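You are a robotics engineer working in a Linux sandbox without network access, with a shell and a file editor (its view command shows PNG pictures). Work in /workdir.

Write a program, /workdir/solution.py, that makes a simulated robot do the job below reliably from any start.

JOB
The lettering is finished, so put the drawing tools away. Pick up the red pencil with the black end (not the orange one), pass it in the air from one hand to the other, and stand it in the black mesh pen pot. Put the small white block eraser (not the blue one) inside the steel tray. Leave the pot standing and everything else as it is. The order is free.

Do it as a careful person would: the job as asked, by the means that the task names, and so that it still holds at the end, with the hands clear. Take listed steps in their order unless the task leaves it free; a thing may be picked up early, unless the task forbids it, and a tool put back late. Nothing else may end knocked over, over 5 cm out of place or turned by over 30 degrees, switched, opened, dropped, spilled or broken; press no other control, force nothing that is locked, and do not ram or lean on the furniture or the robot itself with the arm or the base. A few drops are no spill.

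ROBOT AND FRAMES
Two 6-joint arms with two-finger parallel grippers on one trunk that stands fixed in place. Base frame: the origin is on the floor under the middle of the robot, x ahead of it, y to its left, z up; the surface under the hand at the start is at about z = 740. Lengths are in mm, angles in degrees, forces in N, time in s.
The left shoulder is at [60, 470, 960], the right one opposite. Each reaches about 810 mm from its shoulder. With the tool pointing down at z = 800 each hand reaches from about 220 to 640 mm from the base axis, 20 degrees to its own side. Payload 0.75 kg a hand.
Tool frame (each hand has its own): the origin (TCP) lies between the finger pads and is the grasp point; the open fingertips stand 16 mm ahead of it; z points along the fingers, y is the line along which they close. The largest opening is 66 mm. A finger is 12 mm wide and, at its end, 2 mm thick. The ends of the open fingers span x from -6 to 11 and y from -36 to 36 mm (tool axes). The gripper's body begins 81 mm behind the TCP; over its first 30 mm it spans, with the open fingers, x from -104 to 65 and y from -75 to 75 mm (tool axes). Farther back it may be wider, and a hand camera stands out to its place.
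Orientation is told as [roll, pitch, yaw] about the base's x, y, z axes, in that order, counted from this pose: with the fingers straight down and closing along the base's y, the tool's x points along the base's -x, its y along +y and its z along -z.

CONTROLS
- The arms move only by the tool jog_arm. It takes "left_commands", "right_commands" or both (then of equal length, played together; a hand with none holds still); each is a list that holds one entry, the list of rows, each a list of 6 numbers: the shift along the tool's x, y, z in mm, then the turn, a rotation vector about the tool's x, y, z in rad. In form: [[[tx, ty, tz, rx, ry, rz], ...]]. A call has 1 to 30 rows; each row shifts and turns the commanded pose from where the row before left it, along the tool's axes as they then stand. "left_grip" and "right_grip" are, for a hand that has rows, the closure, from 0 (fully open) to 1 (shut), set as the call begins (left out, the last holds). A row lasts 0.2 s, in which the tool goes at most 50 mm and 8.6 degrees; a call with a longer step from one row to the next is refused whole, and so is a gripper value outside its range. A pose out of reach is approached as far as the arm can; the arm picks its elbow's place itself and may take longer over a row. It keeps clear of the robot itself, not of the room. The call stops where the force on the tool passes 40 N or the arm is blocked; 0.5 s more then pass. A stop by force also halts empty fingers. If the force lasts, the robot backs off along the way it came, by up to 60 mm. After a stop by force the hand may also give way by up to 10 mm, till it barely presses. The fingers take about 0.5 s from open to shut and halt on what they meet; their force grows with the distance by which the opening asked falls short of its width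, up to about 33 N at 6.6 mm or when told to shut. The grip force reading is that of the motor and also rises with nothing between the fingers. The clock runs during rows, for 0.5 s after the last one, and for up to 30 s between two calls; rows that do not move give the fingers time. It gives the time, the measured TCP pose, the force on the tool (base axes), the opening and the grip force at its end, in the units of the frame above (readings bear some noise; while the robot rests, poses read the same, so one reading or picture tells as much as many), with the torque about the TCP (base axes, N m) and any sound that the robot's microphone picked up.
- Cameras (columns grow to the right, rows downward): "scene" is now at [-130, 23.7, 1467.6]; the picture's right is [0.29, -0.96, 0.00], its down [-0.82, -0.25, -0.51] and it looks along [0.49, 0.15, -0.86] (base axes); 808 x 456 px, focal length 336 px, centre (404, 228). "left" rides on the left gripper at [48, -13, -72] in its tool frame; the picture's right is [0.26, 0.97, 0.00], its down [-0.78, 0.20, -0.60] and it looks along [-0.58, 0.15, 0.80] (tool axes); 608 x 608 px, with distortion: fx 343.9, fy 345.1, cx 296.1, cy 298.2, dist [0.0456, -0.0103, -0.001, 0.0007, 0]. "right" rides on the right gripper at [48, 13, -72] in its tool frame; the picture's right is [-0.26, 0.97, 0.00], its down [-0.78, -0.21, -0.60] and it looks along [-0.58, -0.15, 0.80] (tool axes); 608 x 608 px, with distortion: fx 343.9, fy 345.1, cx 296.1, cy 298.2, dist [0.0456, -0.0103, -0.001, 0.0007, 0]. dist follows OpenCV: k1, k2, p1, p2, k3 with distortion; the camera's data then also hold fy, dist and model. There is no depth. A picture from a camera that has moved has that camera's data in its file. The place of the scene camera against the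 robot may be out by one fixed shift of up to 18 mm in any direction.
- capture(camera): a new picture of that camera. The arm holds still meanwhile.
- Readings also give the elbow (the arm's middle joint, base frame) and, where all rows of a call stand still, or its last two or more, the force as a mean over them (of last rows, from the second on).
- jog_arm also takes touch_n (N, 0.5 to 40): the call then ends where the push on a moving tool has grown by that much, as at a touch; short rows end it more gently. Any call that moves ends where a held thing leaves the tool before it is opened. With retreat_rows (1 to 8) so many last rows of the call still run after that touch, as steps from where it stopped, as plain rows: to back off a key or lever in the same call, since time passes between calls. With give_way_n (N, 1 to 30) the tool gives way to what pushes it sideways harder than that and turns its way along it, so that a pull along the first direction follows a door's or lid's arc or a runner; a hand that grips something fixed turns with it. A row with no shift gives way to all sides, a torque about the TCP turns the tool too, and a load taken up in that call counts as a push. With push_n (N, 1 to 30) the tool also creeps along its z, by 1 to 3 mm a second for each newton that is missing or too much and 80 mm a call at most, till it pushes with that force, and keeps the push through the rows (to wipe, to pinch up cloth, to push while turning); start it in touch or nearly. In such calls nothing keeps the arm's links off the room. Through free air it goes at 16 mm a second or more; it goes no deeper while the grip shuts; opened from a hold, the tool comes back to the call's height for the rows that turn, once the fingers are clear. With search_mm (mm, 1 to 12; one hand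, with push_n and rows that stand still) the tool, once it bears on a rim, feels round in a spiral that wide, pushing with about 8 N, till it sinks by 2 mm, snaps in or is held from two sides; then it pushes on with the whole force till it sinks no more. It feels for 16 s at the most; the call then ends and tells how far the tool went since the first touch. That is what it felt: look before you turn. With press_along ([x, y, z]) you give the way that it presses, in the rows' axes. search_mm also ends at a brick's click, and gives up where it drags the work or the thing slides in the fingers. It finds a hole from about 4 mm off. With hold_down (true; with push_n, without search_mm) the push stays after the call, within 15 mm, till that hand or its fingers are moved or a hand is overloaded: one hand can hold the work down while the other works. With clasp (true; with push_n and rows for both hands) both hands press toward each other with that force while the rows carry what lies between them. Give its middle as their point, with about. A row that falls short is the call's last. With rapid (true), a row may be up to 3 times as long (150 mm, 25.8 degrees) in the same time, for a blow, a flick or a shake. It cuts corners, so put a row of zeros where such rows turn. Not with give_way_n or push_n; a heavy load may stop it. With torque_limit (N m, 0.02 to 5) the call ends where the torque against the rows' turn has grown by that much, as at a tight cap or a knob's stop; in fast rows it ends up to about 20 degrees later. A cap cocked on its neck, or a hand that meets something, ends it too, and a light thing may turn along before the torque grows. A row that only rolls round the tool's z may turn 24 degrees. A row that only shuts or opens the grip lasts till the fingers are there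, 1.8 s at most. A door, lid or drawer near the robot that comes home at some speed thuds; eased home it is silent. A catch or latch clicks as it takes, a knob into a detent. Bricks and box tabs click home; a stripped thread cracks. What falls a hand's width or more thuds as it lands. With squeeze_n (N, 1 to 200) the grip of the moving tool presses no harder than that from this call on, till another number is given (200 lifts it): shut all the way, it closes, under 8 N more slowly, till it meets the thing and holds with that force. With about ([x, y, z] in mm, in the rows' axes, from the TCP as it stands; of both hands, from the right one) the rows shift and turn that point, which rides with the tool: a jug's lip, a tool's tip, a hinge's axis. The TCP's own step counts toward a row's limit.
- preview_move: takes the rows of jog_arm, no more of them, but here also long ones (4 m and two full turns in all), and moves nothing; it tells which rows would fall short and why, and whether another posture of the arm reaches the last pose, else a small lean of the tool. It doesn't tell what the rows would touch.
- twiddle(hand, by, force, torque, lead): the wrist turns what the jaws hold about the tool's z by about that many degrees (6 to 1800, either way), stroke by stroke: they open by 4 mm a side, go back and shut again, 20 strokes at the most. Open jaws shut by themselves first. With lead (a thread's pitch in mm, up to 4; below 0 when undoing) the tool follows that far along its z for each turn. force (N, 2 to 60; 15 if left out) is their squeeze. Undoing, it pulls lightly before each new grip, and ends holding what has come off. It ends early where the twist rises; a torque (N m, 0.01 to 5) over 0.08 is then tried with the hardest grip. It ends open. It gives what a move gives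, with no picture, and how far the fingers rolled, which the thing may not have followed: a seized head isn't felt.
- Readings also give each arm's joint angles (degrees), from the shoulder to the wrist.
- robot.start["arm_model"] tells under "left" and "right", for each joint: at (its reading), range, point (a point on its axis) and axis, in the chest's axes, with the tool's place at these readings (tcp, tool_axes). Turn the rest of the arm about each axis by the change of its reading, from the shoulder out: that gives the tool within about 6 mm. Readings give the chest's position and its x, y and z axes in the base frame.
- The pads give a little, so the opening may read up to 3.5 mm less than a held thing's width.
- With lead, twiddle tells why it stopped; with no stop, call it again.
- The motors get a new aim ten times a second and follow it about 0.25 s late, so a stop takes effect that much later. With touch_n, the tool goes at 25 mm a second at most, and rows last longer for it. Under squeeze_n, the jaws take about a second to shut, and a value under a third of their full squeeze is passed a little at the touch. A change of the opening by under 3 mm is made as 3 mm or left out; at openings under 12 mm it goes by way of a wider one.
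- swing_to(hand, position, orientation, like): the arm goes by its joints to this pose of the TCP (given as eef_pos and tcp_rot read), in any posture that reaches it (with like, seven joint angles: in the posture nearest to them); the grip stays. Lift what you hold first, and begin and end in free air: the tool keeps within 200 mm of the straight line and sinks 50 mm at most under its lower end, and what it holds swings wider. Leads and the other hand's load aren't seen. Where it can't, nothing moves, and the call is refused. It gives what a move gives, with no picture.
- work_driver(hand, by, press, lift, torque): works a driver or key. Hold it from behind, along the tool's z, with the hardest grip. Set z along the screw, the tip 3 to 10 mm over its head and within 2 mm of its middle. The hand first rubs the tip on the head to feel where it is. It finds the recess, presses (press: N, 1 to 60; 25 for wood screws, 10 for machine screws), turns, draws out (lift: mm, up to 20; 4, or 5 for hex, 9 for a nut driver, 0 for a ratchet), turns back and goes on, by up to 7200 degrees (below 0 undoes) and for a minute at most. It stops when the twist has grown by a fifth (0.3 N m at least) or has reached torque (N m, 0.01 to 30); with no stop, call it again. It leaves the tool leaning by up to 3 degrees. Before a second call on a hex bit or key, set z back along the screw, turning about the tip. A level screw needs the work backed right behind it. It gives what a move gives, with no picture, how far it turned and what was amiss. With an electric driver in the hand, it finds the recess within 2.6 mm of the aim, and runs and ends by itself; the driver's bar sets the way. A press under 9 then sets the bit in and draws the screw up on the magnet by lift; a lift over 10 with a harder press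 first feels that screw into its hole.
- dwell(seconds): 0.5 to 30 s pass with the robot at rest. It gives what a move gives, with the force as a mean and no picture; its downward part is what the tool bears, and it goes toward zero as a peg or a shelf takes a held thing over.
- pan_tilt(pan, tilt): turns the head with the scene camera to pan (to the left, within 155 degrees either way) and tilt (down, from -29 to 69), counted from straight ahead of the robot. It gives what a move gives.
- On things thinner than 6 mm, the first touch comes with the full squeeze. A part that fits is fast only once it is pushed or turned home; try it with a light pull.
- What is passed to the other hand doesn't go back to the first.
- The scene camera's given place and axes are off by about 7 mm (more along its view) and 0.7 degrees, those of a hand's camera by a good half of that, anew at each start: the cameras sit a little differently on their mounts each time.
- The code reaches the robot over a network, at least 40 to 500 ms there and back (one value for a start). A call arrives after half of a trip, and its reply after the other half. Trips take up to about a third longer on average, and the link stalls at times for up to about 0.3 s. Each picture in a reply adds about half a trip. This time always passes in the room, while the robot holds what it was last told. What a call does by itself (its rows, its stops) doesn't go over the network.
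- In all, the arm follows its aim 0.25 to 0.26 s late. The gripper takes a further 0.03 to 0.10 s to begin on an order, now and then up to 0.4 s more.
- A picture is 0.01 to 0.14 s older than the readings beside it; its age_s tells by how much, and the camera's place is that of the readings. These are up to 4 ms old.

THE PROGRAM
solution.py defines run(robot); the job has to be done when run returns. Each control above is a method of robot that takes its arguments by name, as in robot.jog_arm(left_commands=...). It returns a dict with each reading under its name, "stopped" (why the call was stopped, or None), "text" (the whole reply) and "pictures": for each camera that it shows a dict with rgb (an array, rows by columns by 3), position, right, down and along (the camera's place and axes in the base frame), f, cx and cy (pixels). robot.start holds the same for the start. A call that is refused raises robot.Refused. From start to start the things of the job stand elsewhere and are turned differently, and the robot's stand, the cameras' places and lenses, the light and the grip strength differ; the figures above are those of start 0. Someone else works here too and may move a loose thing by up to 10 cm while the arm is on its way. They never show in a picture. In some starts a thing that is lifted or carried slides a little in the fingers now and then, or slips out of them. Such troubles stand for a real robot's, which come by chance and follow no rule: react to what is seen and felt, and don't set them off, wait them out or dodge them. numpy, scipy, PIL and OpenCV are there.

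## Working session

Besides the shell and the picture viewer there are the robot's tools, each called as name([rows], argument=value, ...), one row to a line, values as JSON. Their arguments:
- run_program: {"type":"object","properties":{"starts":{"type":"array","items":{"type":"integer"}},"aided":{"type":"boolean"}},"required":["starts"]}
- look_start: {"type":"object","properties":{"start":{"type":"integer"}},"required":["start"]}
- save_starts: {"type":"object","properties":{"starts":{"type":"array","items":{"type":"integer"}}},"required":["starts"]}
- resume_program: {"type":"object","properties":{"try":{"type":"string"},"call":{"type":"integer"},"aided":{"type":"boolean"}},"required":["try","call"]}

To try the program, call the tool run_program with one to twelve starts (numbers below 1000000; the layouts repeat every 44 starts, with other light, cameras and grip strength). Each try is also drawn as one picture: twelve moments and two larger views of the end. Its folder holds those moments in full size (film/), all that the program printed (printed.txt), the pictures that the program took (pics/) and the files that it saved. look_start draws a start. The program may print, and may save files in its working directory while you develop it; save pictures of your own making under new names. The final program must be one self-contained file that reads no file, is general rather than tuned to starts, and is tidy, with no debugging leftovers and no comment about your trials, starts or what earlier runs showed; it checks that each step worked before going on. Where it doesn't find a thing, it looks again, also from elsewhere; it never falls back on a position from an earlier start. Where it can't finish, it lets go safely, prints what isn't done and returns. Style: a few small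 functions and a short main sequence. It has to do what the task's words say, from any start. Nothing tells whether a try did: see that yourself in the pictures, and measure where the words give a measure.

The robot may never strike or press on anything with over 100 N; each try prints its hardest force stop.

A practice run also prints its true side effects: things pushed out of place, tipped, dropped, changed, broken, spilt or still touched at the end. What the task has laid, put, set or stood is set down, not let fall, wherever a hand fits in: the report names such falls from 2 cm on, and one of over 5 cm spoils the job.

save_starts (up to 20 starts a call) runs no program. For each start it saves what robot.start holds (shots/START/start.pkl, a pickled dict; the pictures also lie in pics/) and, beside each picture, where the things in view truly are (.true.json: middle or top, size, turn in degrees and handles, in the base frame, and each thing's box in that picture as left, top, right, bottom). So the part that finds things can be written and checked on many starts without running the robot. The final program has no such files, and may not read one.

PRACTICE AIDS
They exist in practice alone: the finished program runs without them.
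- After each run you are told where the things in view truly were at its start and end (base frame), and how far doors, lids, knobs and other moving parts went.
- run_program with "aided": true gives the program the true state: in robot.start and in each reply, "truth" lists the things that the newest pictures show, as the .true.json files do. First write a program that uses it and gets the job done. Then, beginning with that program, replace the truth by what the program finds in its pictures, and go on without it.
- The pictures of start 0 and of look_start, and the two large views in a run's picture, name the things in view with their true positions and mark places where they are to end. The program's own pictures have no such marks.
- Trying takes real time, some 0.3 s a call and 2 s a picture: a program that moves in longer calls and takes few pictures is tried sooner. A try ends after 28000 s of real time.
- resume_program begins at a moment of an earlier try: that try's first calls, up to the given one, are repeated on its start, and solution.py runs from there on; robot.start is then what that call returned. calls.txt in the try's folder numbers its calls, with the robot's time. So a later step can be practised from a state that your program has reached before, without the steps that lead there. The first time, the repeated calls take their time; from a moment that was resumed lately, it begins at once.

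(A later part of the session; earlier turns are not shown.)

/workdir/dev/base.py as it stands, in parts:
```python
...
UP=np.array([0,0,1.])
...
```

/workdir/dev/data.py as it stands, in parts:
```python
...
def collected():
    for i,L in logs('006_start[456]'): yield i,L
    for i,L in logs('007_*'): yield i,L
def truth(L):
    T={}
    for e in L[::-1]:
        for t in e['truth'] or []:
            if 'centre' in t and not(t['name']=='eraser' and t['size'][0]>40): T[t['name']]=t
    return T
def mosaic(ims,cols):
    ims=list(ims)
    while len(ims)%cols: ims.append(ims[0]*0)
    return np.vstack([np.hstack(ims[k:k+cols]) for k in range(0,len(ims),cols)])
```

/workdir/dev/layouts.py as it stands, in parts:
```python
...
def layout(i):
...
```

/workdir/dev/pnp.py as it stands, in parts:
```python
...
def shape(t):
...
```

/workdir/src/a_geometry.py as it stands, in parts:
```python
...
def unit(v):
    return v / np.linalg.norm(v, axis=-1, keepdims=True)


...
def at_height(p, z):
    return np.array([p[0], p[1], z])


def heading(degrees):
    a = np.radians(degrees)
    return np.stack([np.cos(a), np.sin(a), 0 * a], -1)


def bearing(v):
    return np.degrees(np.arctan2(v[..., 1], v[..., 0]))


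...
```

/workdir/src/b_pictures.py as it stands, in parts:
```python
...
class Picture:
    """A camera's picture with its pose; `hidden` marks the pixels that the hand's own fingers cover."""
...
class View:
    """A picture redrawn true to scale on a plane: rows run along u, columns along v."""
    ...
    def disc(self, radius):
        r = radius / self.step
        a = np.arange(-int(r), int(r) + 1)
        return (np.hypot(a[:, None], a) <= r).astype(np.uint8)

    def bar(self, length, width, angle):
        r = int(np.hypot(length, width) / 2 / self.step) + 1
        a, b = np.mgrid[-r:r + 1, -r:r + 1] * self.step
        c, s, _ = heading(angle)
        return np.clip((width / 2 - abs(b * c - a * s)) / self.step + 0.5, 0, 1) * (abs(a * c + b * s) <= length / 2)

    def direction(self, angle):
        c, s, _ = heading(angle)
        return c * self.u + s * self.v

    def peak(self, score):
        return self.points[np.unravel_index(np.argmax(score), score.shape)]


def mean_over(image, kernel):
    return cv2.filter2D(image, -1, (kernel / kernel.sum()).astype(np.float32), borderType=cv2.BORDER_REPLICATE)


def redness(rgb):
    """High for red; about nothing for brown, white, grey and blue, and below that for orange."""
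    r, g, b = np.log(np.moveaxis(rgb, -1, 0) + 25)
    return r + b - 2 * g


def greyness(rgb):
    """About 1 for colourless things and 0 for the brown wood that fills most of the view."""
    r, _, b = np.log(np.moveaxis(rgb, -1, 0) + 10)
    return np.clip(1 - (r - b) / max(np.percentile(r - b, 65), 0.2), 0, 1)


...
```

```bash
cd /workdir && cat dev/base.py dev/collect.py dev/data.py dev/tcal.py dev/plan0.py
```

```text
import numpy as np, cv2, pickle
from scipy.spatial.transform import Rotation as Rot
UP=np.array([0,0,1.])
DOWN=np.diag([-1.,1,-1])
SIDE={'left':1,'right':-1}
UPPER,FORE,HAND,CRANK=305.9,300.,199.7,11.3
def unit(v): return np.asarray(v,float)/np.linalg.norm(v)
def turn(axis,deg): return Rot.from_rotvec(unit(axis)*np.radians(deg)).as_matrix()
def heading(deg): return np.array([np.cos(np.radians(deg)),np.sin(np.radians(deg)),0])
def shoulder(h): return np.array([60.,470*SIDE[h],960])
def frame(z,x):
    z=unit(z); y=unit(np.cross(z,x)); return np.c_[np.cross(y,z),y,z]
def joints(h,p,R):
    w=p-HAND*R[:,2]-shoulder(h); D=np.linalg.norm(w)
    if D>UPPER+FORE-1: return None,D
    az=np.arctan2(w[1],w[0]); line=np.arctan2(np.hypot(w[0],w[1]),w[2])
    up=line-np.arccos((UPPER**2+D*D-FORE**2)/(2*UPPER*D)); fo=line+np.arccos((FORE**2+D*D-UPPER**2)/(2*FORE*D))
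    f=np.array([np.sin(fo)*np.cos(az),np.sin(fo)*np.sin(az),np.cos(fo)]); a=np.array([-np.sin(az),np.cos(az),0]); n=np.cross(a,f)
    z=R[:,2]; j5=np.arctan(-(z@a)/(z@n+1e-9))
    a2=a*np.cos(j5)+n*np.sin(j5); n2=np.cross(a2,f)
    j6=np.arctan2(z@n2,z@f); j7=np.arctan2(R[:,0]@a2,R[:,0]@np.cross(a2,z))
    s=-SIDE[h]
    q=np.degrees([s*az,up,0,fo-up,-s*j5,j6,s*j7])+[0,-CRANK,0,CRANK,0,0,0]
    return q,D
def pose(r,h):
    return np.array(r[h+'_eef_pos'],float), Rot.from_euler('xyz',r[h+'_tcp_rot'],degrees=True).as_matrix()@DOWN
def rpy(R):
    M=R@DOWN; yaw=np.arctan2(M[1,0],M[0,0]); N=turn(UP,-np.degrees(yaw))@M
    return np.degrees([np.arctan2(-N[1,2],N[1,1]),np.arctan2(-N[2,0],N[0,0]),yaw])
def rows(p0,R0,p1,R1,step=30,deg=6):
    w=Rot.from_matrix(R0.T@R1).as_rotvec(); d=p1-p0
    n=int(max(1,np.ceil(np.linalg.norm(d)/step),np.ceil(np.degrees(np.linalg.norm(w))/deg)))
    return [list(map(float,np.r_[(R0@Rot.from_rotvec(w*k/n).as_matrix()).T@d/n,w/n])) for k in range(n)]
class B:
    def __init__(s,robot): s.robot=robot; s.r=robot.start; s.log=[]
    def show(s,tag,h):
        r=s.r; print(tag,h,'t',r.get('time'),r[h+'_eef_pos'],r[h+'_tcp_rot'],'q',r[h+'_joint angles'],'F',r[h+'_contact_force'],'gap',r[h+'_finger_gap'],r[h+'_grip_force'],'stop',r['stopped'])
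    def pose(s,h): return pose(s.r,h)
    def jog(s,h,rw,grip=None,**k):
        if grip is not None: k[h+'_grip']=grip
        for i in range(0,len(rw),30):
            s.r=s.robot.jog_arm(**{h+'_commands':[rw[i:i+30]]},**k)
    def move(s,h,p,R=None,step=30,**k):
        p0,R0=s.pose(h); s.jog(h,rows(p0,R0,np.array(p,float),R0 if R is None else R,step),**k); s.show('move',h)
    def swing(s,h,p,R):
        q,D=joints(h,np.array(p,float),R)
        s.r=s.robot.swing_to(hand=h,position=list(map(float,p)),orientation=list(map(float,rpy(R))),like=list(map(float,q))); s.show('swing %s D%.0f'%(np.round(q),D),h)
    def grip(s,h,g,**k): s.jog(h,[[0]*6],grip=g,**k); s.show('grip',h)
    def cap(s,c,tag=''):
        r=s.robot.capture(camera=c); p=r['pictures'][c]
        s.log.append(dict(tag=tag,cam=c,pic=p,r={k:v for k,v in s.r.items() if k not in('pictures','text')},truth=r.get('truth')))
        return p
    def save(s): pickle.dump(s.log,open('log.pkl','wb'))
import itertools; np.set_printoptions(suppress=True,linewidth=200)
def box(x,y,z,step=14):
    g=[np.linspace(a,b,int(np.ceil((b-a)/step))+1) for a,b in(x,y,z)]
    P=np.stack(np.meshgrid(*g),-1).reshape(-1,3)
    return P[((P==P.min(0))|(P==P.max(0))).any(1)]
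def hull(h,gap):
    P=[box((-27,27),(-75,75),(-112,-78)),box((-104,-30),(-23,23),(-135,-81)),box((33,65),(-13*SIDE[h]-15,-13*SIDE[h]+15),(-90,-57)),box((-32,32),(-32,32),(-230,-125),25)]
    for z in range(-66,0,10):
        w=min(26,.36*(16-z))
        P+=[np.array([[2+a*(6+w),s*(gap/2+2+w),z] for a in(-1,0,1) for s in(-1,1)])]
    return np.vstack(P)
def cyl(P,c,r,top):
    d=np.hypot(P[...,0]-c[0],P[...,1]-c[1])-r; e=P[...,2]-top
    return np.where((d>0)&(e>0),np.hypot(d,e),np.maximum(d,e))
def plan(h,c,yaw,pot,kind):
    best=[]
    H=hull(h,30 if kind=='p' else 52)
    for flip,s,dl,al,be in itertools.product((0,180) if kind=='p' else (0,90,180,270),(0,20,40) if kind=='p' else (0,),(-40,-20,0,20,40) if kind=='p' else (-25,-12,0,12,25),range(-40,41,8),range(-16,17,8) if kind=='p' else range(-32,33,8)):
        x=heading(yaw+flip+dl); y=np.cross(-UP,x)
        R=np.c_[x,y,-UP]@turn([0,1,0],al)@turn([1,0,0],be)
        p=np.r_[c[:2],741]+s*heading(yaw+flip)-16*R[:,2]
        q,D=joints(h,p,R)
        if q is None or D>580 or abs(q[6])>160 or q[5]<15 or abs(q[4])>80: continue
        P=p+H@R.T
        cl=cyl(P,pot,40,838).min()
        tb=P[H[:,2]<-50,2].min()-740
        cost=(al/25)**2+(be/(8 if kind=='p' else 16))**2+(dl/20)**2+(s/50)**2+(max(0,D-545)/15)**2+(max(0,35-cl)/10)**2+(max(0,25-tb)/8)**2+(flip%180>0)
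        best.append((cost,flip,s,dl,al,be,D,cl,tb,p,R))
    return min(best,key=lambda b:b[0]) if best else (99,)
def things(r,T):
    for t in r['truth']:
        if 'centre' in t and t['name']!='paper ball' and not(t['name']=='eraser' and t['size'][0]>40): T[t['name']]=t
    return T
def park(b,h): b.swing(h,[280,420*SIDE[h],980],frame(-UP,-heading(-10*SIDE[h])))
def run(robot):
    b=B(robot); b.show=lambda *a:None
    T=things(robot.start,{})
    b.r=robot.pan_tilt(pan=0,tilt=48)
    for h in SIDE: park(b,h)
    b.cap('scene','park'); things(b.log[-1],T)
    for name,kind in(('eraser','e'),('HB pencil','p')):
        t=T[name]; pot=T['pen pot']['centre']
        P={h:plan(h,t['centre'],t['yaw'],pot,kind) for h in (SIDE if kind=='e' else['right'])}
        h=min(P,key=lambda h:P[h][0]); print(name,h,np.round(P[h][:9],1),end=' ')
        p,R=P[h][9:]
        b.swing(h,p+UP*130-R[:,2]*30,R)
        b.cap(h,name+' far'); T2=things(b.log[-1],dict(T))
        moved=[(n,T[n]['centre'],T2[n]['centre']) for n in T if np.linalg.norm(np.subtract(T[n]['centre'],T2[n]['centre']))>3]
        if not moved:
            b.move(h,p+UP*45,R); b.cap(h,name+' near'); T2=things(b.log[-1],dict(T))
            moved=[(n,T[n]['centre'],T2[n]['centre'],'near') for n in T if np.linalg.norm(np.subtract(T[n]['centre'],T2[n]['centre']))>3]
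            b.move(h,p+UP*130-R[:,2]*30,R)
        print('MOVED %s'%moved if moved else ''); T=T2
        park(b,h)
    b.cap('scene','end'); T2=things(b.log[-1],dict(T))
    print([(n,T[n]['centre'],T2[n]['centre'],'end') for n in T if np.linalg.norm(np.subtract(T[n]['centre'],T2[n]['centre']))>3])
    b.save()
import glob,pickle,re,numpy as np
def logs(pat):
    for d in sorted(glob.glob('/workdir/runs/'+pat),key=lambda s:(s.split('_')[0],int(s.split('start')[1]))):
        try: yield int(d.split('start')[1]),pickle.load(open(d+'/log.pkl','rb'))
        except FileNotFoundError: pass
def collected():
    for i,L in logs('006_start[456]'): yield i,L
    for i,L in logs('007_*'): yield i,L
def truth(L):
    T={}
    for e in L[::-1]:
        for t in e['truth'] or []:
            if 'centre' in t and not(t['name']=='eraser' and t['size'][0]>40): T[t['name']]=t
    return T
def mosaic(ims,cols):
    ims=list(ims)
    while len(ims)%cols: ims.append(ims[0]*0)
    return np.vstack([np.hstack(ims[k:k+cols]) for k in range(0,len(ims),cols)])
import sys; sys.path.insert(0,'/workdir/dev')
exec(open('/workdir/src/a_geometry.py').read()+open('/workdir/src/b_pictures.py').read())
import pickle
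from data import *
np.set_printoptions(precision=1,suppress=True,linewidth=170)
def pose(r,h): return Pose(np.array(r[h+'_eef_pos'],float), Rotation.from_euler('xyz',r[h+'_tcp_rot'],degrees=True).as_matrix()@FINGERS_DOWN)
ims=[];O={'left':[],'right':[]}
for i,L in collected():
    s=pickle.load(open(f'/workdir/shots/{i}/start.pkl','rb'))
    for h in SIDE:
        out=[]
        for d,r in [(s['pictures'][h],s)]+[(e['pic'],e['r']) for e in L if e['cam']==h][:3]:
            t=pose(r,h); o=camera_offset(d,t,r[h+'_finger_gap']); out.append(o)
        O[h].append(out[0]); print(i,h,*out)
        if len(ims)<8:
            pic=Picture(d,t.p+t.R@o); im=d['rgb'][:,:,::-1].copy(); im=cv2.resize(im,None,fx=2,fy=2)
            ol=np.array([[14.6, 9, -4], [8, 1, FINGERTIP], [-2.5, 0.3, FINGERTIP], [-6.5, 0.5, -4]]) + Y*33
            for sg in(1,-1): cv2.polylines(im,[(pic.pixels(t.p+(ol*[1,sg,1])@t.R.T)*2+.5).round().astype(np.int32)],False,(0,255,0),1)
            ims.append(im[330:720,200:1000])
for h in O: print(h,np.mean(O[h],0),np.std(O[h],0))
cv2.imwrite('/workdir/view/a.png',mosaic(ims[:6],2))
import sys; sys.path.insert(0,'/workdir/dev')
from base import *
from layouts import layout
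import itertools
def box(x,y,z,step=14):
    g=[np.linspace(a,b,int(np.ceil((b-a)/step))+1) for a,b in(x,y,z)]
    P=np.stack(np.meshgrid(*g),-1).reshape(-1,3)
    return P[((P==P.min(0))|(P==P.max(0))).any(1)]
def hull(h,gap):
    P=[box((-27,27),(-75,75),(-112,-78)),box((-104,-30),(-23,23),(-135,-81)),box((33,65),(-13*SIDE[h]-15,-13*SIDE[h]+15),(-90,-57)),box((-32,32),(-32,32),(-230,-125),25)]
    for z in range(-66,0,10):
        w=min(26,.36*(16-z))
        P+=[np.array([[2+a*(6+w),s*(gap/2+2+w),z] for a in(-1,0,1) for s in(-1,1)])]
    return np.vstack(P)
def cyl(P,c,r,top):
    d=np.hypot(P[...,0]-c[0],P[...,1]-c[1])-r; e=P[...,2]-top
    return np.where((d>0)&(e>0),np.hypot(d,e),np.maximum(d,e))
def plan(h,c,yaw,T,kind):
    best=[]
    H=hull(h,30 if kind=='p' else 46)
    for flip,s,dl,al,be in itertools.product((0,180),(0,20,40,55) if kind=='p' else (0,),(-40,-20,0,20,40) if kind=='p' else (-20,0,20),range(-40,41,8),range(-16,17,8) if kind=='p' else range(-32,33,8)):
        x=heading(yaw+flip+dl); y=np.cross(-UP,x)
        R=np.c_[x,y,-UP]@turn([0,1,0],al)@turn([1,0,0],be)
        p=np.r_[c[:2],741]+s*heading(yaw+flip)-16*R[:,2]
        q,D=joints(h,p,R)
        if q is None or D>580 or abs(q[6])>160 or q[5]<15 or abs(q[4])>80: continue
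        P=p+H@R.T
        cl=cyl(P,T['pen pot']['centre'],40,838).min()
        tb=(P[P[:,2].argsort()][:,2][(H[P[:,2].argsort(),2]<-50)].min()-740)
        cost=(al/25)**2+(be/(8 if kind=='p' else 16))**2+(dl/20)**2+(s/50)**2+(max(0,D-545)/15)**2+(max(0,35-cl)/10)**2+(max(0,25-tb)/8)**2
        best.append((cost,flip,s,dl,al,be,D,cl,tb,q[6]))
    return min(best) if best else None
for i in range(32):
    T=layout(i)
    f=lambda b: None if b is None else 'c%.1f s%d dl%d al%d be%d D%.0f cl%.0f tb%.0f j7 %.0f'%(b[:1]+b[2:])
    print(i,'P',f(plan('right',T['HB pencil']['centre'],T['HB pencil']['yaw'],T,'p')),'| EL',f(plan('left',T['eraser']['centre'],T['eraser']['yaw'],T,'e')),'| ER',f(plan('right',T['eraser']['centre'],T['eraser']['yaw'],T,'e')))
```

View /workdir/start0/pics/000_scene.png

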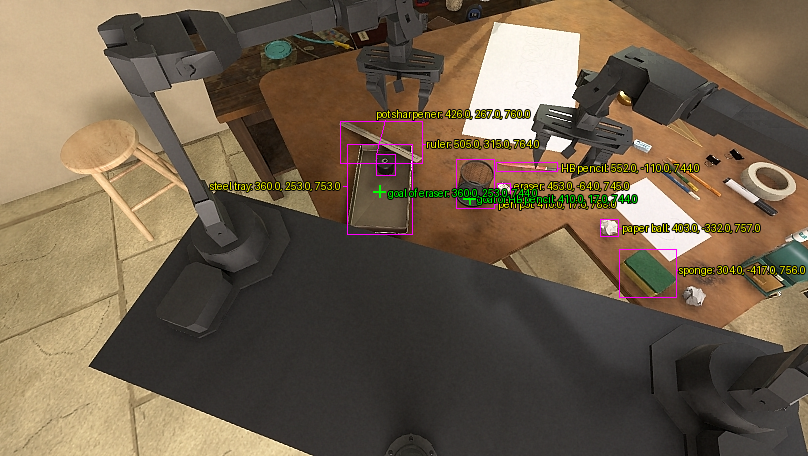

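```bash
cd /workdir && cat dev/layouts.py && python3 -c "
import sys; sys.path.insert(0,'dev')
from layouts import layout
import json
for k,v in layout(0).items(): print(k,v)
from data import *
for i,L in collected():
    print(i,[(e['tag'],e['cam']) for e in L])
"; nproc; ls runs
```

```text
import json,pickle
def layout(i):
    T={}
    for c in ['scene','left','right']:
        for t in json.load(open(f'/workdir/shots/{i}/pics/000_{c}.true.json'))['things']:
            if 'centre' in t:
                n=t['name']
                if n=='eraser' and t['size'][0]>40: n='blue'
                if n=='paper ball' and t['centre'][2]<756: n='ball2'
                T[n]=t
    return T
HB pencil {'name': 'HB pencil', 'centre': [552.0, -110.0, 744.0], 'size': [172.0, 8.0, 7.0], 'yaw': -81.0, 'tilt': 0, 'foot_top_z': [740.0, 747.0], 'box': [278, 288, 406, 340]}
eraser {'name': 'eraser', 'centre': [453.0, -64.0, 745.0], 'size': [32.0, 20.0, 11.0], 'yaw': 61.0, 'tilt': 0, 'foot_top_z': [740.0, 751.0], 'box': [350, 222, 384, 247]}
pen pot {'name': 'pen pot', 'centre': [410.0, 17.0, 789.0], 'size': [80.0, 80.0, 98.0], 'yaw': -149.0, 'tilt': 0, 'foot_top_z': [740.0, 838.0], 'box': [398, 120, 554, 216]}
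pot sharpener {'name': 'pot sharpener', 'centre': [426.0, 267.0, 760.0], 'size': [52.0, 52.0, 32.0], 'yaw': -135.0, 'tilt': 0, 'foot_top_z': [744.0, 776.0]}
steel tray {'name': 'steel tray', 'centre': [360.0, 253.0, 753.0], 'size': [275.0, 150.0, 27.0], 'yaw': -166.0, 'tilt': 0, 'foot_top_z': [740.0, 767.0]}
ruler {'name': 'ruler', 'centre': [505.0, 315.0, 764.0], 'size': [305.0, 26.0, 2.0], 'yaw': -112.0, 'tilt': 13, 'foot_top_z': [740.0, 788.0]}
paper ball {'name': 'paper ball', 'centre': [403.0, -332.0, 757.0], 'corners': [[422.0, -332.0, 755.0], [415.0, -311.0, 761.0], [382.0, -332.0, 757.0], [395.0, -350.0, 755.0]], 'top_z': 775.0, 'box': [80, 247, 131, 286]}
sponge {'name': 'sponge', 'centre': [304.0, -417.0, 756.0], 'corners': [[297.0, -471.0, 743.0], [356.0, -403.0, 743.0], [311.0, -364.0, 743.0], [252.0, -431.0, 757.0]], 'top_z': 772.0, 'box': [-18, 166, 25, 252]}
4 [('park', 'scene'), ('eraser far', 'left'), ('eraser near', 'left'), ('HB pencil far', 'right'), ('HB pencil near', 'right'), ('end', 'scene')]
5 [('park', 'scene'), ('eraser far', 'right'), ('eraser near', 'right'), ('HB pencil far', 'right'), ('HB pencil near', 'right'), ('end', 'scene')]
6 [('park', 'scene'), ('eraser far', 'left'), ('eraser near', 'left'), ('HB pencil far', 'right'), ('HB pencil near', 'right'), ('end', 'scene')]
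1 [('park', 'scene'), ('eraser far', 'right'), ('eraser near', 'right'), ('HB pencil far', 'right'), ('HB pencil near', 'right'), ('end', 'scene')]
2 [('park', 'scene'), ('eraser far', 'right'), ('eraser near', 'right'), ('HB pencil far', 'right'), ('HB pencil near', 'right'), ('end', 'scene')]
3 [('park', 'scene'), ('eraser far', 'right'), ('eraser near', 'right'), ('HB pencil far', 'right'), ('HB pencil near', 'right'), ('end', 'scene')]
9 [('park', 'scene'), ('eraser far', 'left'), ('eraser near', 'left'), ('HB pencil far', 'right'), ('HB pencil near', 'right'), ('end', 'scene')]
13 [('park', 'scene'), ('eraser far', 'left'), ('eraser near', 'left'), ('HB pencil far', 'right'), ('HB pencil near', 'right'), ('end', 'scene')]
16 [('park', 'scene'), ('eraser far', 'right'), ('eraser near', 'right'), ('HB pencil far', 'right'), ('HB pencil near', 'right'), ('end', 'scene')]
18 [('park', 'scene'), ('eraser far', 'right'), ('eraser near', 'right'), ('HB pencil far', 'right'), ('HB pencil near', 'right'), ('end', 'scene')]
19 [('park', 'scene'), ('eraser far', 'left'), ('eraser near', 'left'), ('HB pencil far', 'right'), ('HB pencil near', 'right'), ('end', 'scene')]
25 [('park', 'scene'), ('eraser far', 'right'), ('eraser near', 'right'), ('HB pencil far', 'right'), ('HB pencil near', 'right'), ('end', 'scene')]
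27 [('park', 'scene'), ('eraser far', 'right'), ('eraser near', 'right'), ('HB pencil far', 'right'), ('HB pencil near', 'right'), ('end', 'scene')]
30 [('park', 'scene'), ('eraser far', 'right'), ('eraser near', 'right'), ('HB pencil far', 'right'), ('HB pencil near', 'right'), ('end', 'scene')]
31 [('park', 'scene'), ('eraser far', 'left'), ('eraser near', 'left'), ('HB pencil far', 'right'), ('HB pencil near', 'right'), ('end', 'scene')]
2
003_start0
004_start0
005_start0
006_start1
006_start2
006_start3
006_start4
006_start5
006_start6
007_start1
007_start13
007_start16
007_start18
007_start19
007_start2
007_start25
007_start27
007_start3
007_start30
007_start31
007_start9
```

```bash
cd /workdir && cat > dev/env.py <<'E'
import sys,glob,pickle; sys.path.insert(0,'/workdir/dev')
exec(''.join(open(f).read() for f in sorted(glob.glob('/workdir/src/*.py'))))
from data import *
from layouts import layout
np.set_printoptions(precision=1,suppress=True,linewidth=170)
def rpose(r,h): return Pose(np.array(r[h+'_eef_pos'],float), Rotation.from_euler('xyz',r[h+'_tcp_rot'],degrees=True).as_matrix()@FINGERS_DOWN)
def show(v,k=1):
    a=v.rgb if hasattr(v,'rgb') else v
    if a.ndim==2: a=np.dstack([a]*3)
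    a=np.clip(a,0,255).astype(np.uint8)[::-1,::-1,::-1].copy()
    return cv2.resize(a,None,fx=k,fy=k,interpolation=cv2.INTER_CUBIC) if k!=1 else a
def at(v,p,k=1):
    d=np.asarray(p,float)-v.points[0,0]; n,m=v.points.shape[:2]
    return (int(round((m-1-d@v.v/v.step+.5)*k-.5)),int(round((n-1-d@v.u/v.step+.5)*k-.5)))
def put(im,t): cv2.putText(im,str(t),(3,14),0,.5,(0,255,255),1); return im
def save(ims,cols,n='a'): cv2.imwrite(f'/workdir/view/{n}.png',mosaic(ims,cols))
E
cat > /tmp/t.py <<'E'
exec(open('/workdir/dev/env.py').read())
ims=[]
for i,L in list(collected())[:12]:
    v=View(Picture(L[0]['pic']),np.array([470,20,744.]),(290,460),1.8)
    ims.append(put(show(v),i))
save(ims,3)
E
python3 /tmp/t.py
```

```text
(no output)
```

View /workdir/view/a.png

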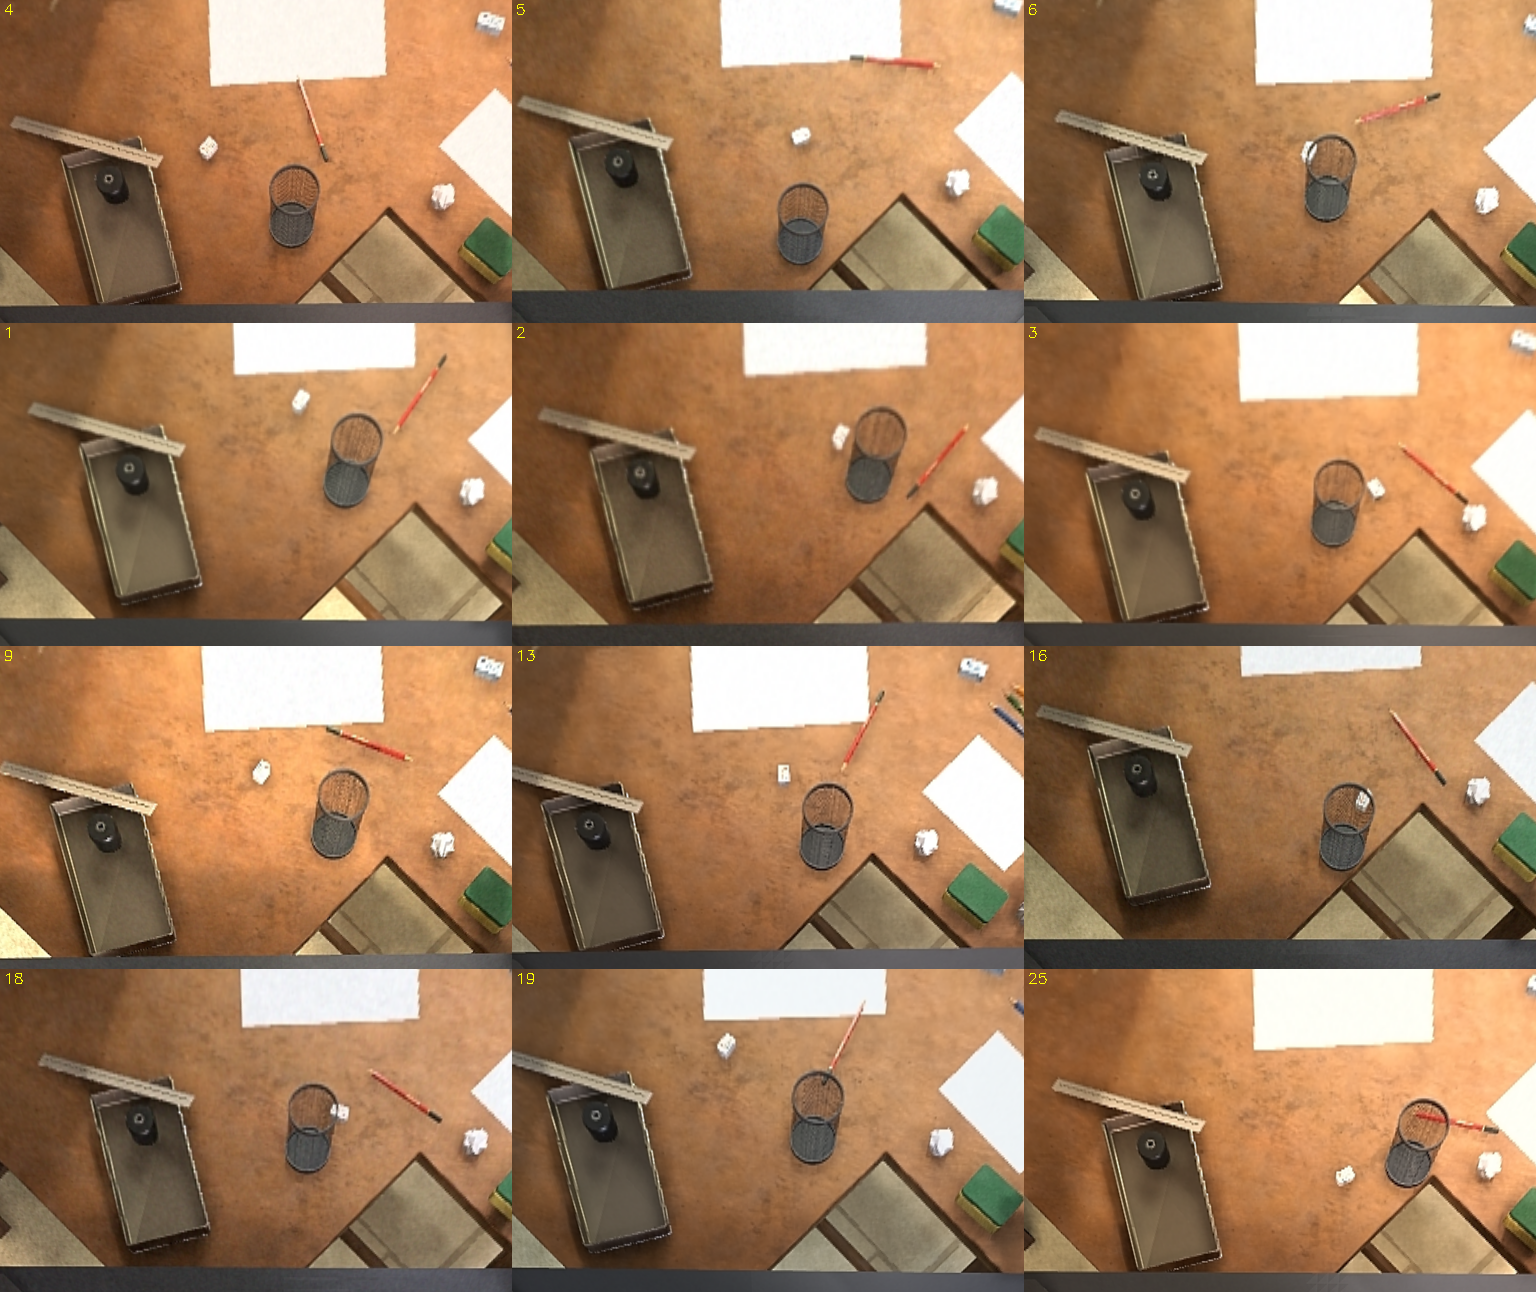

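```bash
cd /workdir && cat > /tmp/t.py <<'E'
exec(open('/workdir/dev/env.py').read())
ims=[]
for i,L in list(collected()):
    T=truth(L)
    for e in L[1:3]:
        c=np.array(T['eraser']['centre']); c[2]=751
        v=View(Picture(e['pic']),c,(45,45),.5)
        im=show(v)
        a=heading(T['eraser']['yaw']); b=np.cross(UP,a)
        cv2.polylines(im,[np.array([at(v,c+16*s*a+10*t*b) for s,t in((1,1),(1,-1),(-1,-1),(-1,1))])],True,(0,255,0))
        ims.append(put(im,i))
save(ims,8)
E
python3 /tmp/t.py
```

```text
(no output)
```

View /workdir/view/a.png

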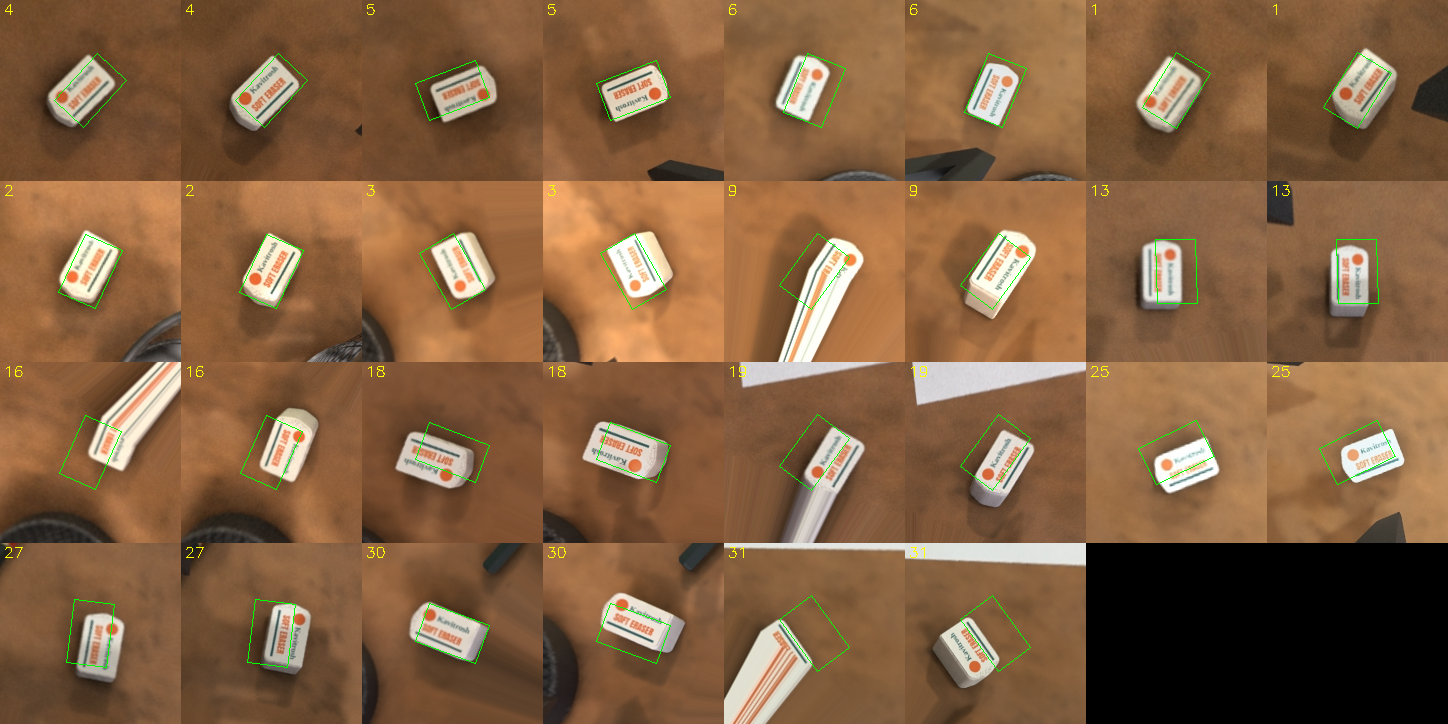

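```bash
cd /workdir && cat > /tmp/t.py <<'E'
exec(open('/workdir/dev/env.py').read())
ims=[]
for i,L in list(collected()):
    if i not in (4,19,25): continue
    v=View(Picture(L[0]['pic']),np.array([500,-100,744.]),(360,600),2.4)
    ims+= [put(show(v),i),show(redness(v.rgb)*300+100),show(greyness(v.rgb)*255)]
save(ims,3)
E
python3 /tmp/t.py
```

```text
(no output)
```

View /workdir/view/a.png

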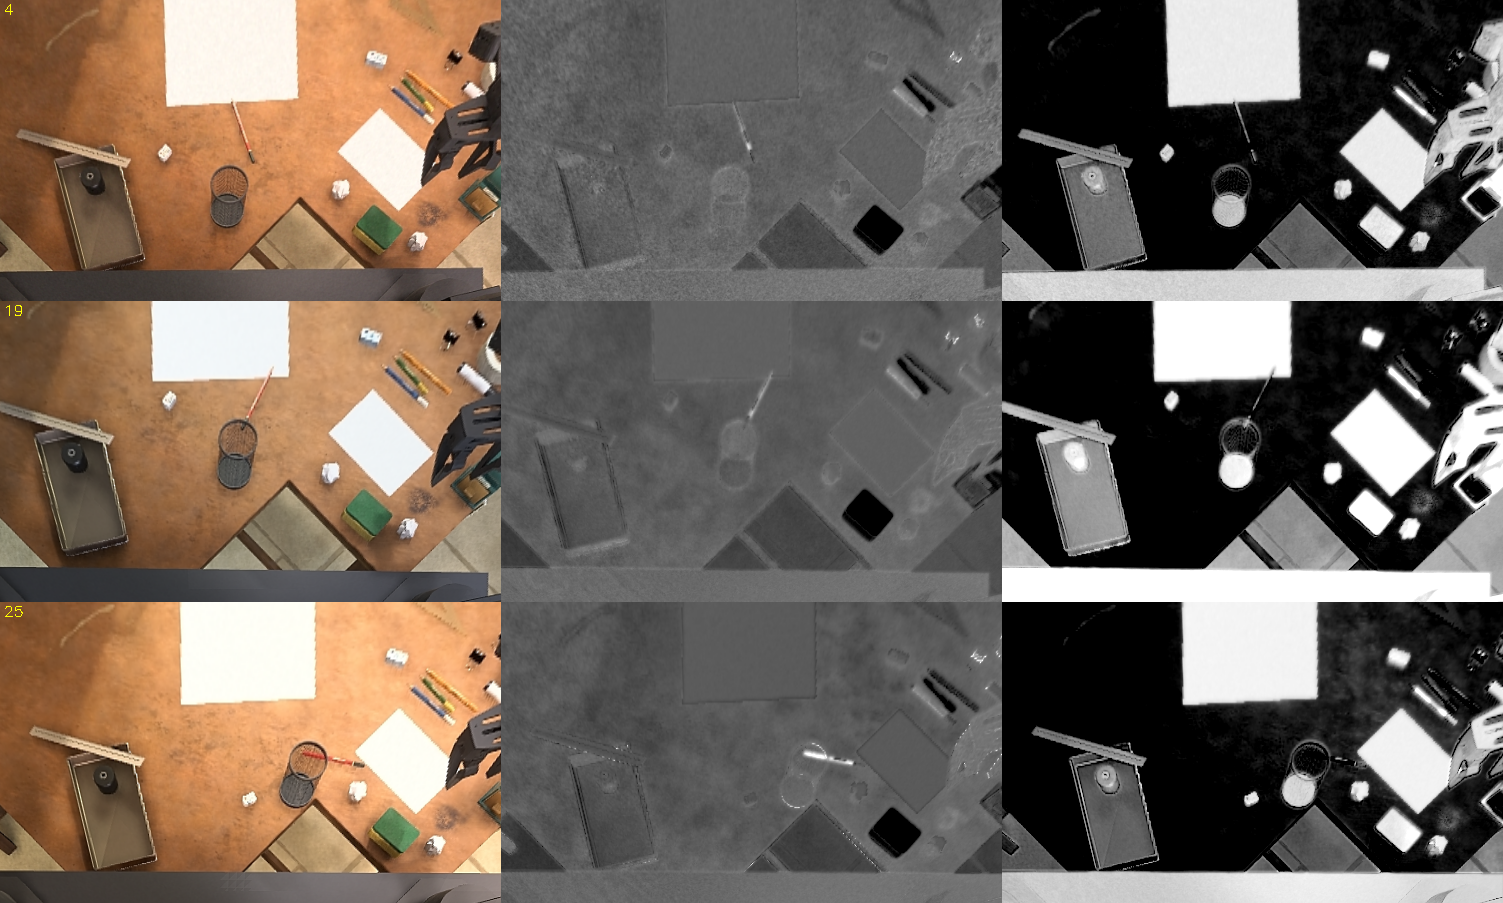

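```bash
cd /workdir && python3 - <<'E'
s=open('src/b_pictures.py').read()
a=s.index('def redness'); b=s.index('def greyness')
s=s[:a]+'''def redness(rgb):
    """High for red; about nothing for brown, orange, white, grey and blue."""
    r, g, b = np.log(np.moveaxis(rgb, -1, 0) + 25)
    red = np.minimum(r + b - 2 * g, r - g)
    return np.clip(red - np.median(red), 0, 0.6)


'''+s[b:]
open('src/b_pictures.py','w').write(s)
E
cat > src/c_things.py <<'E'


# ---------------------------------------------------------------- finding things

def best_fit(view, score_at, angles):
    """The score, place and direction at which `score_at(angle)`, a map over the view, is highest."""
    maps = ((score_at(angle) * view.seen, angle) for angle in angles)
    return max(((m.max(), view.peak(m), view.direction(angle)) for m, angle in maps), key=lambda fit: fit[0])


def find_red_line(view, angles=range(0, 180, 6), length=90):
    """The ends of the red stretch of a pencil that lies in the view's plane, or None."""
    red = redness(view.rgb) * view.seen
    score, middle, along = best_fit(view, lambda a: 1.5 * (mean_over(red, view.bar(length, 8, a))
                                                           - mean_over(red, view.bar(length, 24, a))), angles)
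    if score < 0.05:
        return None
    for _ in range(2):
        strip = View(view.picture, middle, (PENCIL_RED, 14), 1, along, np.cross(np.cross(view.u, view.v), along))
        red = np.maximum(redness(strip.rgb) - 0.25 * score, 0) * strip.seen
        red[:, :5] = red[:, -5:] = 0
        rows = ndimage.gaussian_filter1d(red.sum(1), 1.5) > 1.2 * score
        runs, _ = ndimage.label(ndimage.maximum_filter1d(rows, 35))
        rows = np.flatnonzero(rows & (runs == np.bincount(runs, rows).argmax()))
        if len(rows) < length / 2:
            return None
        weight = red[rows].sum(1) + 1e-6
        slope, shift = np.polyfit(rows, red[rows] @ np.arange(red.shape[1]) / weight, 1, w=np.sqrt(weight))
        ends = np.array([strip.points[0, 0] + k * strip.u + (shift + slope * k) * strip.v for k in rows[[0, -1]]])
        middle, along = ends.mean(0), unit(ends[1] - ends[0])
    return ends


def find_pencil(view):
    ends = find_red_line(view)
    return None if ends is None else Thing(ends.mean(0), unit(ends[1] - ends[0]))


def find_pot(view):
    """The pot is a dark grey disc on the desk with a thin dark ring straight above it."""
    middle, half = view.points.mean((0, 1)), np.ptp(view.points, axis=(0, 1))[:2] / 2
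    rim = View(view.picture, at_height(middle, DESK + POT_HEIGHT - 2), half, view.step)
    light = np.log(rim.rgb[..., 0] + 20)
    thin = np.minimum(cv2.morphologyEx(light, cv2.MORPH_BLACKHAT, rim.disc(6)), 0.4) / 0.4
    base = greyness(view.rgb) * (view.rgb[..., 0] < 0.75 * np.median(view.rgb[..., 0]))
    score = mean_over(thin, rim.ring(POT_RADIUS - 1.5)) * mean_over(base, view.disc(POT_RADIUS - 4))
    return score.max(), at_height(view.peak(score), DESK)
E
python3 - <<'E'
s=open('/workdir/src/b_pictures.py').read()
s=s.replace('''    def bar(self''','''    def ring(self, radius):
        r = radius / self.step
        a = np.arange(-int(r) - 1, int(r) + 2)
        return np.maximum(1 - abs(np.hypot(a[:, None], a) - r), 0)

    def bar(self''')
open('/workdir/src/b_pictures.py','w').write(s)
E
cat > /tmp/t.py <<'E'
exec(open('/workdir/dev/env.py').read())
import time
def test(i,d,T):
    t0=time.time()
    v=View(Picture(d),np.array([500,-40,744.]),(300,520),2)
    e=find_red_line(v); s,p=find_pot(v)
    if e is None: pe='none'
    else: pe='len %.0f err %s ang %.0f'%(np.linalg.norm(e[1]-e[0]),(e.mean(0)-T['HB pencil']['centre'])[:2],(bearing(e[1]-e[0])-T['HB pencil']['yaw']+90)%180-90)
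    print(i,pe,'| pot %.2f'%s,(p-T['pen pot']['centre'])[:2],'%.1fs'%(time.time()-t0))
for i,L in list(collected()): test(i,L[0]['pic'],truth(L))
for i in range(32):
    T=layout(i)
    if 'HB pencil' in T: test(i,pickle.load(open(f'/workdir/shots/{i}/start.pkl','rb'))['pictures']['scene'],T)
E
python3 /tmp/t.py
```

```text
4 len 126 err [-6.3 19.2] ang 2 | pot 0.52 [-11.  13.] 0.6s
5 len 122 err [18.   6.9] ang 1 | pot 0.64 [15. 13.] 0.5s
6 len 124 err [-16.3 -16.2] ang -2 | pot 0.63 [-11. -19.] 0.5s
1 len 124 err [7.1 5.5] ang -0 | pot 0.52 [6. 5.] 0.5s
2 len 130 err [15.  -0.9] ang 0 | pot 0.31 [6. 6.] 0.5s
3 len 122 err [ 0.2 10.6] ang -1 | pot 0.40 [-4.  4.] 0.5s
9 len 121 err [-15.1  17.9] ang 1 | pot 0.53 [-16.  20.] 0.5s
13 len 117 err [-16.    2.1] ang 0 | pot 0.69 [-10.  -3.] 0.5s
16 len 121 err [17.5  3.4] ang 0 | pot 0.65 [9. 1.] 0.5s
18 len 124 err [ 2.1 -0.4] ang -1 | pot 0.67 [-3. -6.] 0.5s
19 len 126 err [11.7  3.6] ang 0 | pot 0.63 [-1.  9.] 0.5s
25 len 124 err [ -4.8 -13.9] ang -1 | pot 0.70 [ -9. -17.] 0.5s
27 len 203 err [ 8.2 17. ] ang -1 | pot 0.69 [-5. 27.] 0.5s
30 len 120 err [-5.3 -4.7] ang -0 | pot 0.49 [-13.   1.] 0.5s
31 len 125 err [-12.9   8.2] ang 1 | pot 0.57 [-14.  13.] 0.5s
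0 len 125 err [17.9 -0.4] ang -0 | pot 0.54 [16. -5.] 0.5s
1 len 126 err [8.  5.1] ang -0 | pot 0.54 [6. 5.] 0.5s
2 len 128 err [17.1  0.4] ang 0 | pot 0.32 [8. 8.] 0.5s
3 len 121 err [-7.  13.2] ang -1 | pot 0.45 [-12.   6.] 0.5s
4 len 121 err [  40.1 -383. ] ang 31 | pot 0.50 [-13.  15.] 0.5s
5 len 122 err [13.3 12.9] ang 1 | pot 0.51 [11. 19.] 0.5s
6 len 122 err [-15.6 -13.5] ang -1 | pot 0.63 [-13. -17.] 0.5s
7 len 126 err [27.9 -3. ] ang -0 | pot 0.38 [17.  3.] 0.5s
8 len 108 err [-6.6  6.6] ang 1 | pot 0.52 [-9. -7.] 0.5s
9 len 149 err [-12.4  30.5] ang 1 | pot 0.54 [-16.  20.] 0.5s
10 len 128 err [ 5.  24.6] ang 0 | pot 0.43 [ 0. 20.] 0.5s
11 len 124 err [-14.6  -4. ] ang 1 | pot 0.41 [-11.  -8.] 0.5s
12 len 119 err [-12.5   6.7] ang -0 | pot 0.40 [-2.  5.] 0.5s
13 len 121 err [-15.7   2.1] ang 0 | pot 0.74 [-10.  -3.] 0.5s
14 len 158 err [ -1.9 -24.9] ang -1 | pot 0.74 [ -2. -24.] 0.5s
15 len 124 err [11.8 -3. ] ang 0 | pot 0.44 [4. 1.] 0.5s
16 len 122 err [16.4  4.5] ang 0 | pot 0.57 [9. 1.] 0.5s
17 len 122 err [-2.8 -6.9] ang -0 | pot 0.72 [-1. -1.] 0.5s
18 len 120 err [-2.1  0.6] ang -1 | pot 0.71 [-7. -6.] 0.5s
19 len 127 err [6.3 4.7] ang 1 | pot 0.67 [-5. 11.] 0.5s
20 len 124 err [-5.6 23.1] ang 0 | pot 0.40 [-12.  17.] 0.5s
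21 len 116 err [-19.4  -8.4] ang -0 | pot 0.45 [-10.  -7.] 0.5s
22 len 124 err [ -3.  -12.4] ang -1 | pot 0.55 [-2. -9.] 0.5s
23 len 118 err [3.5 8. ] ang -1 | pot 0.47 [5. 2.] 0.5s
24 len 120 err [-21.2   0. ] ang 0 | pot 0.50 [-20.  -1.] 0.5s
25 len 124 err [ -0.5 -13.9] ang -0 | pot 0.60 [ -5. -17.] 0.5s
26 len 120 err [-34.8   0.5] ang 1 | pot 0.52 [-29.   4.] 0.5s
27 none | pot 0.61 [-7. 29.] 0.5s
28 len 122 err [-2.4 21.9] ang 1 | pot 0.32 [-8. 13.] 0.5s
29 len 118 err [-36.4  -5.2] ang 1 | pot 0.38 [-32.  -2.] 0.5s
30 len 130 err [ 1.9 -9.2] ang -1 | pot 0.51 [-11.   1.] 0.5s
31 len 124 err [-17.5   7.2] ang 0 | pot 0.59 [-16.  11.] 0.5s
```

```bash
cd /workdir && cat > /tmp/t.py <<'E'
exec(open('/workdir/dev/env.py').read())
ims=[]
def test(i,d):
    v=View(Picture(d),np.array([500,-40,744.]),(300,520),2)
    red=redness(v.rgb)*v.seen
    sc,m,al=best_fit(v, lambda a: 1.5 * (mean_over(red, v.bar(90, 8, a))- mean_over(red, v.bar(90, 24, a))), range(0,180,6))
    s=View(v.picture,m,(14,130),1,np.cross(UP,al),al)
    ims.append(put(np.vstack([show(s,2),show(redness(s.rgb)*400,2)]),'%d %.2f'%(i,sc)))
for i,L in list(collected()):
    if i in(4,19,25,27,2,13): test(i,L[0]['pic'])
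for i in (4,8,9,14,27,21):
    test(i,pickle.load(open(f'/workdir/shots/{i}/start.pkl','rb'))['pictures']['scene'])
for i,L in list(collected()):
    if i in(4,19,25,27,2,13): test(i,L[3]['pic'])
save(ims,3)
E
python3 /tmp/t.py
```

```text
(no output)
```

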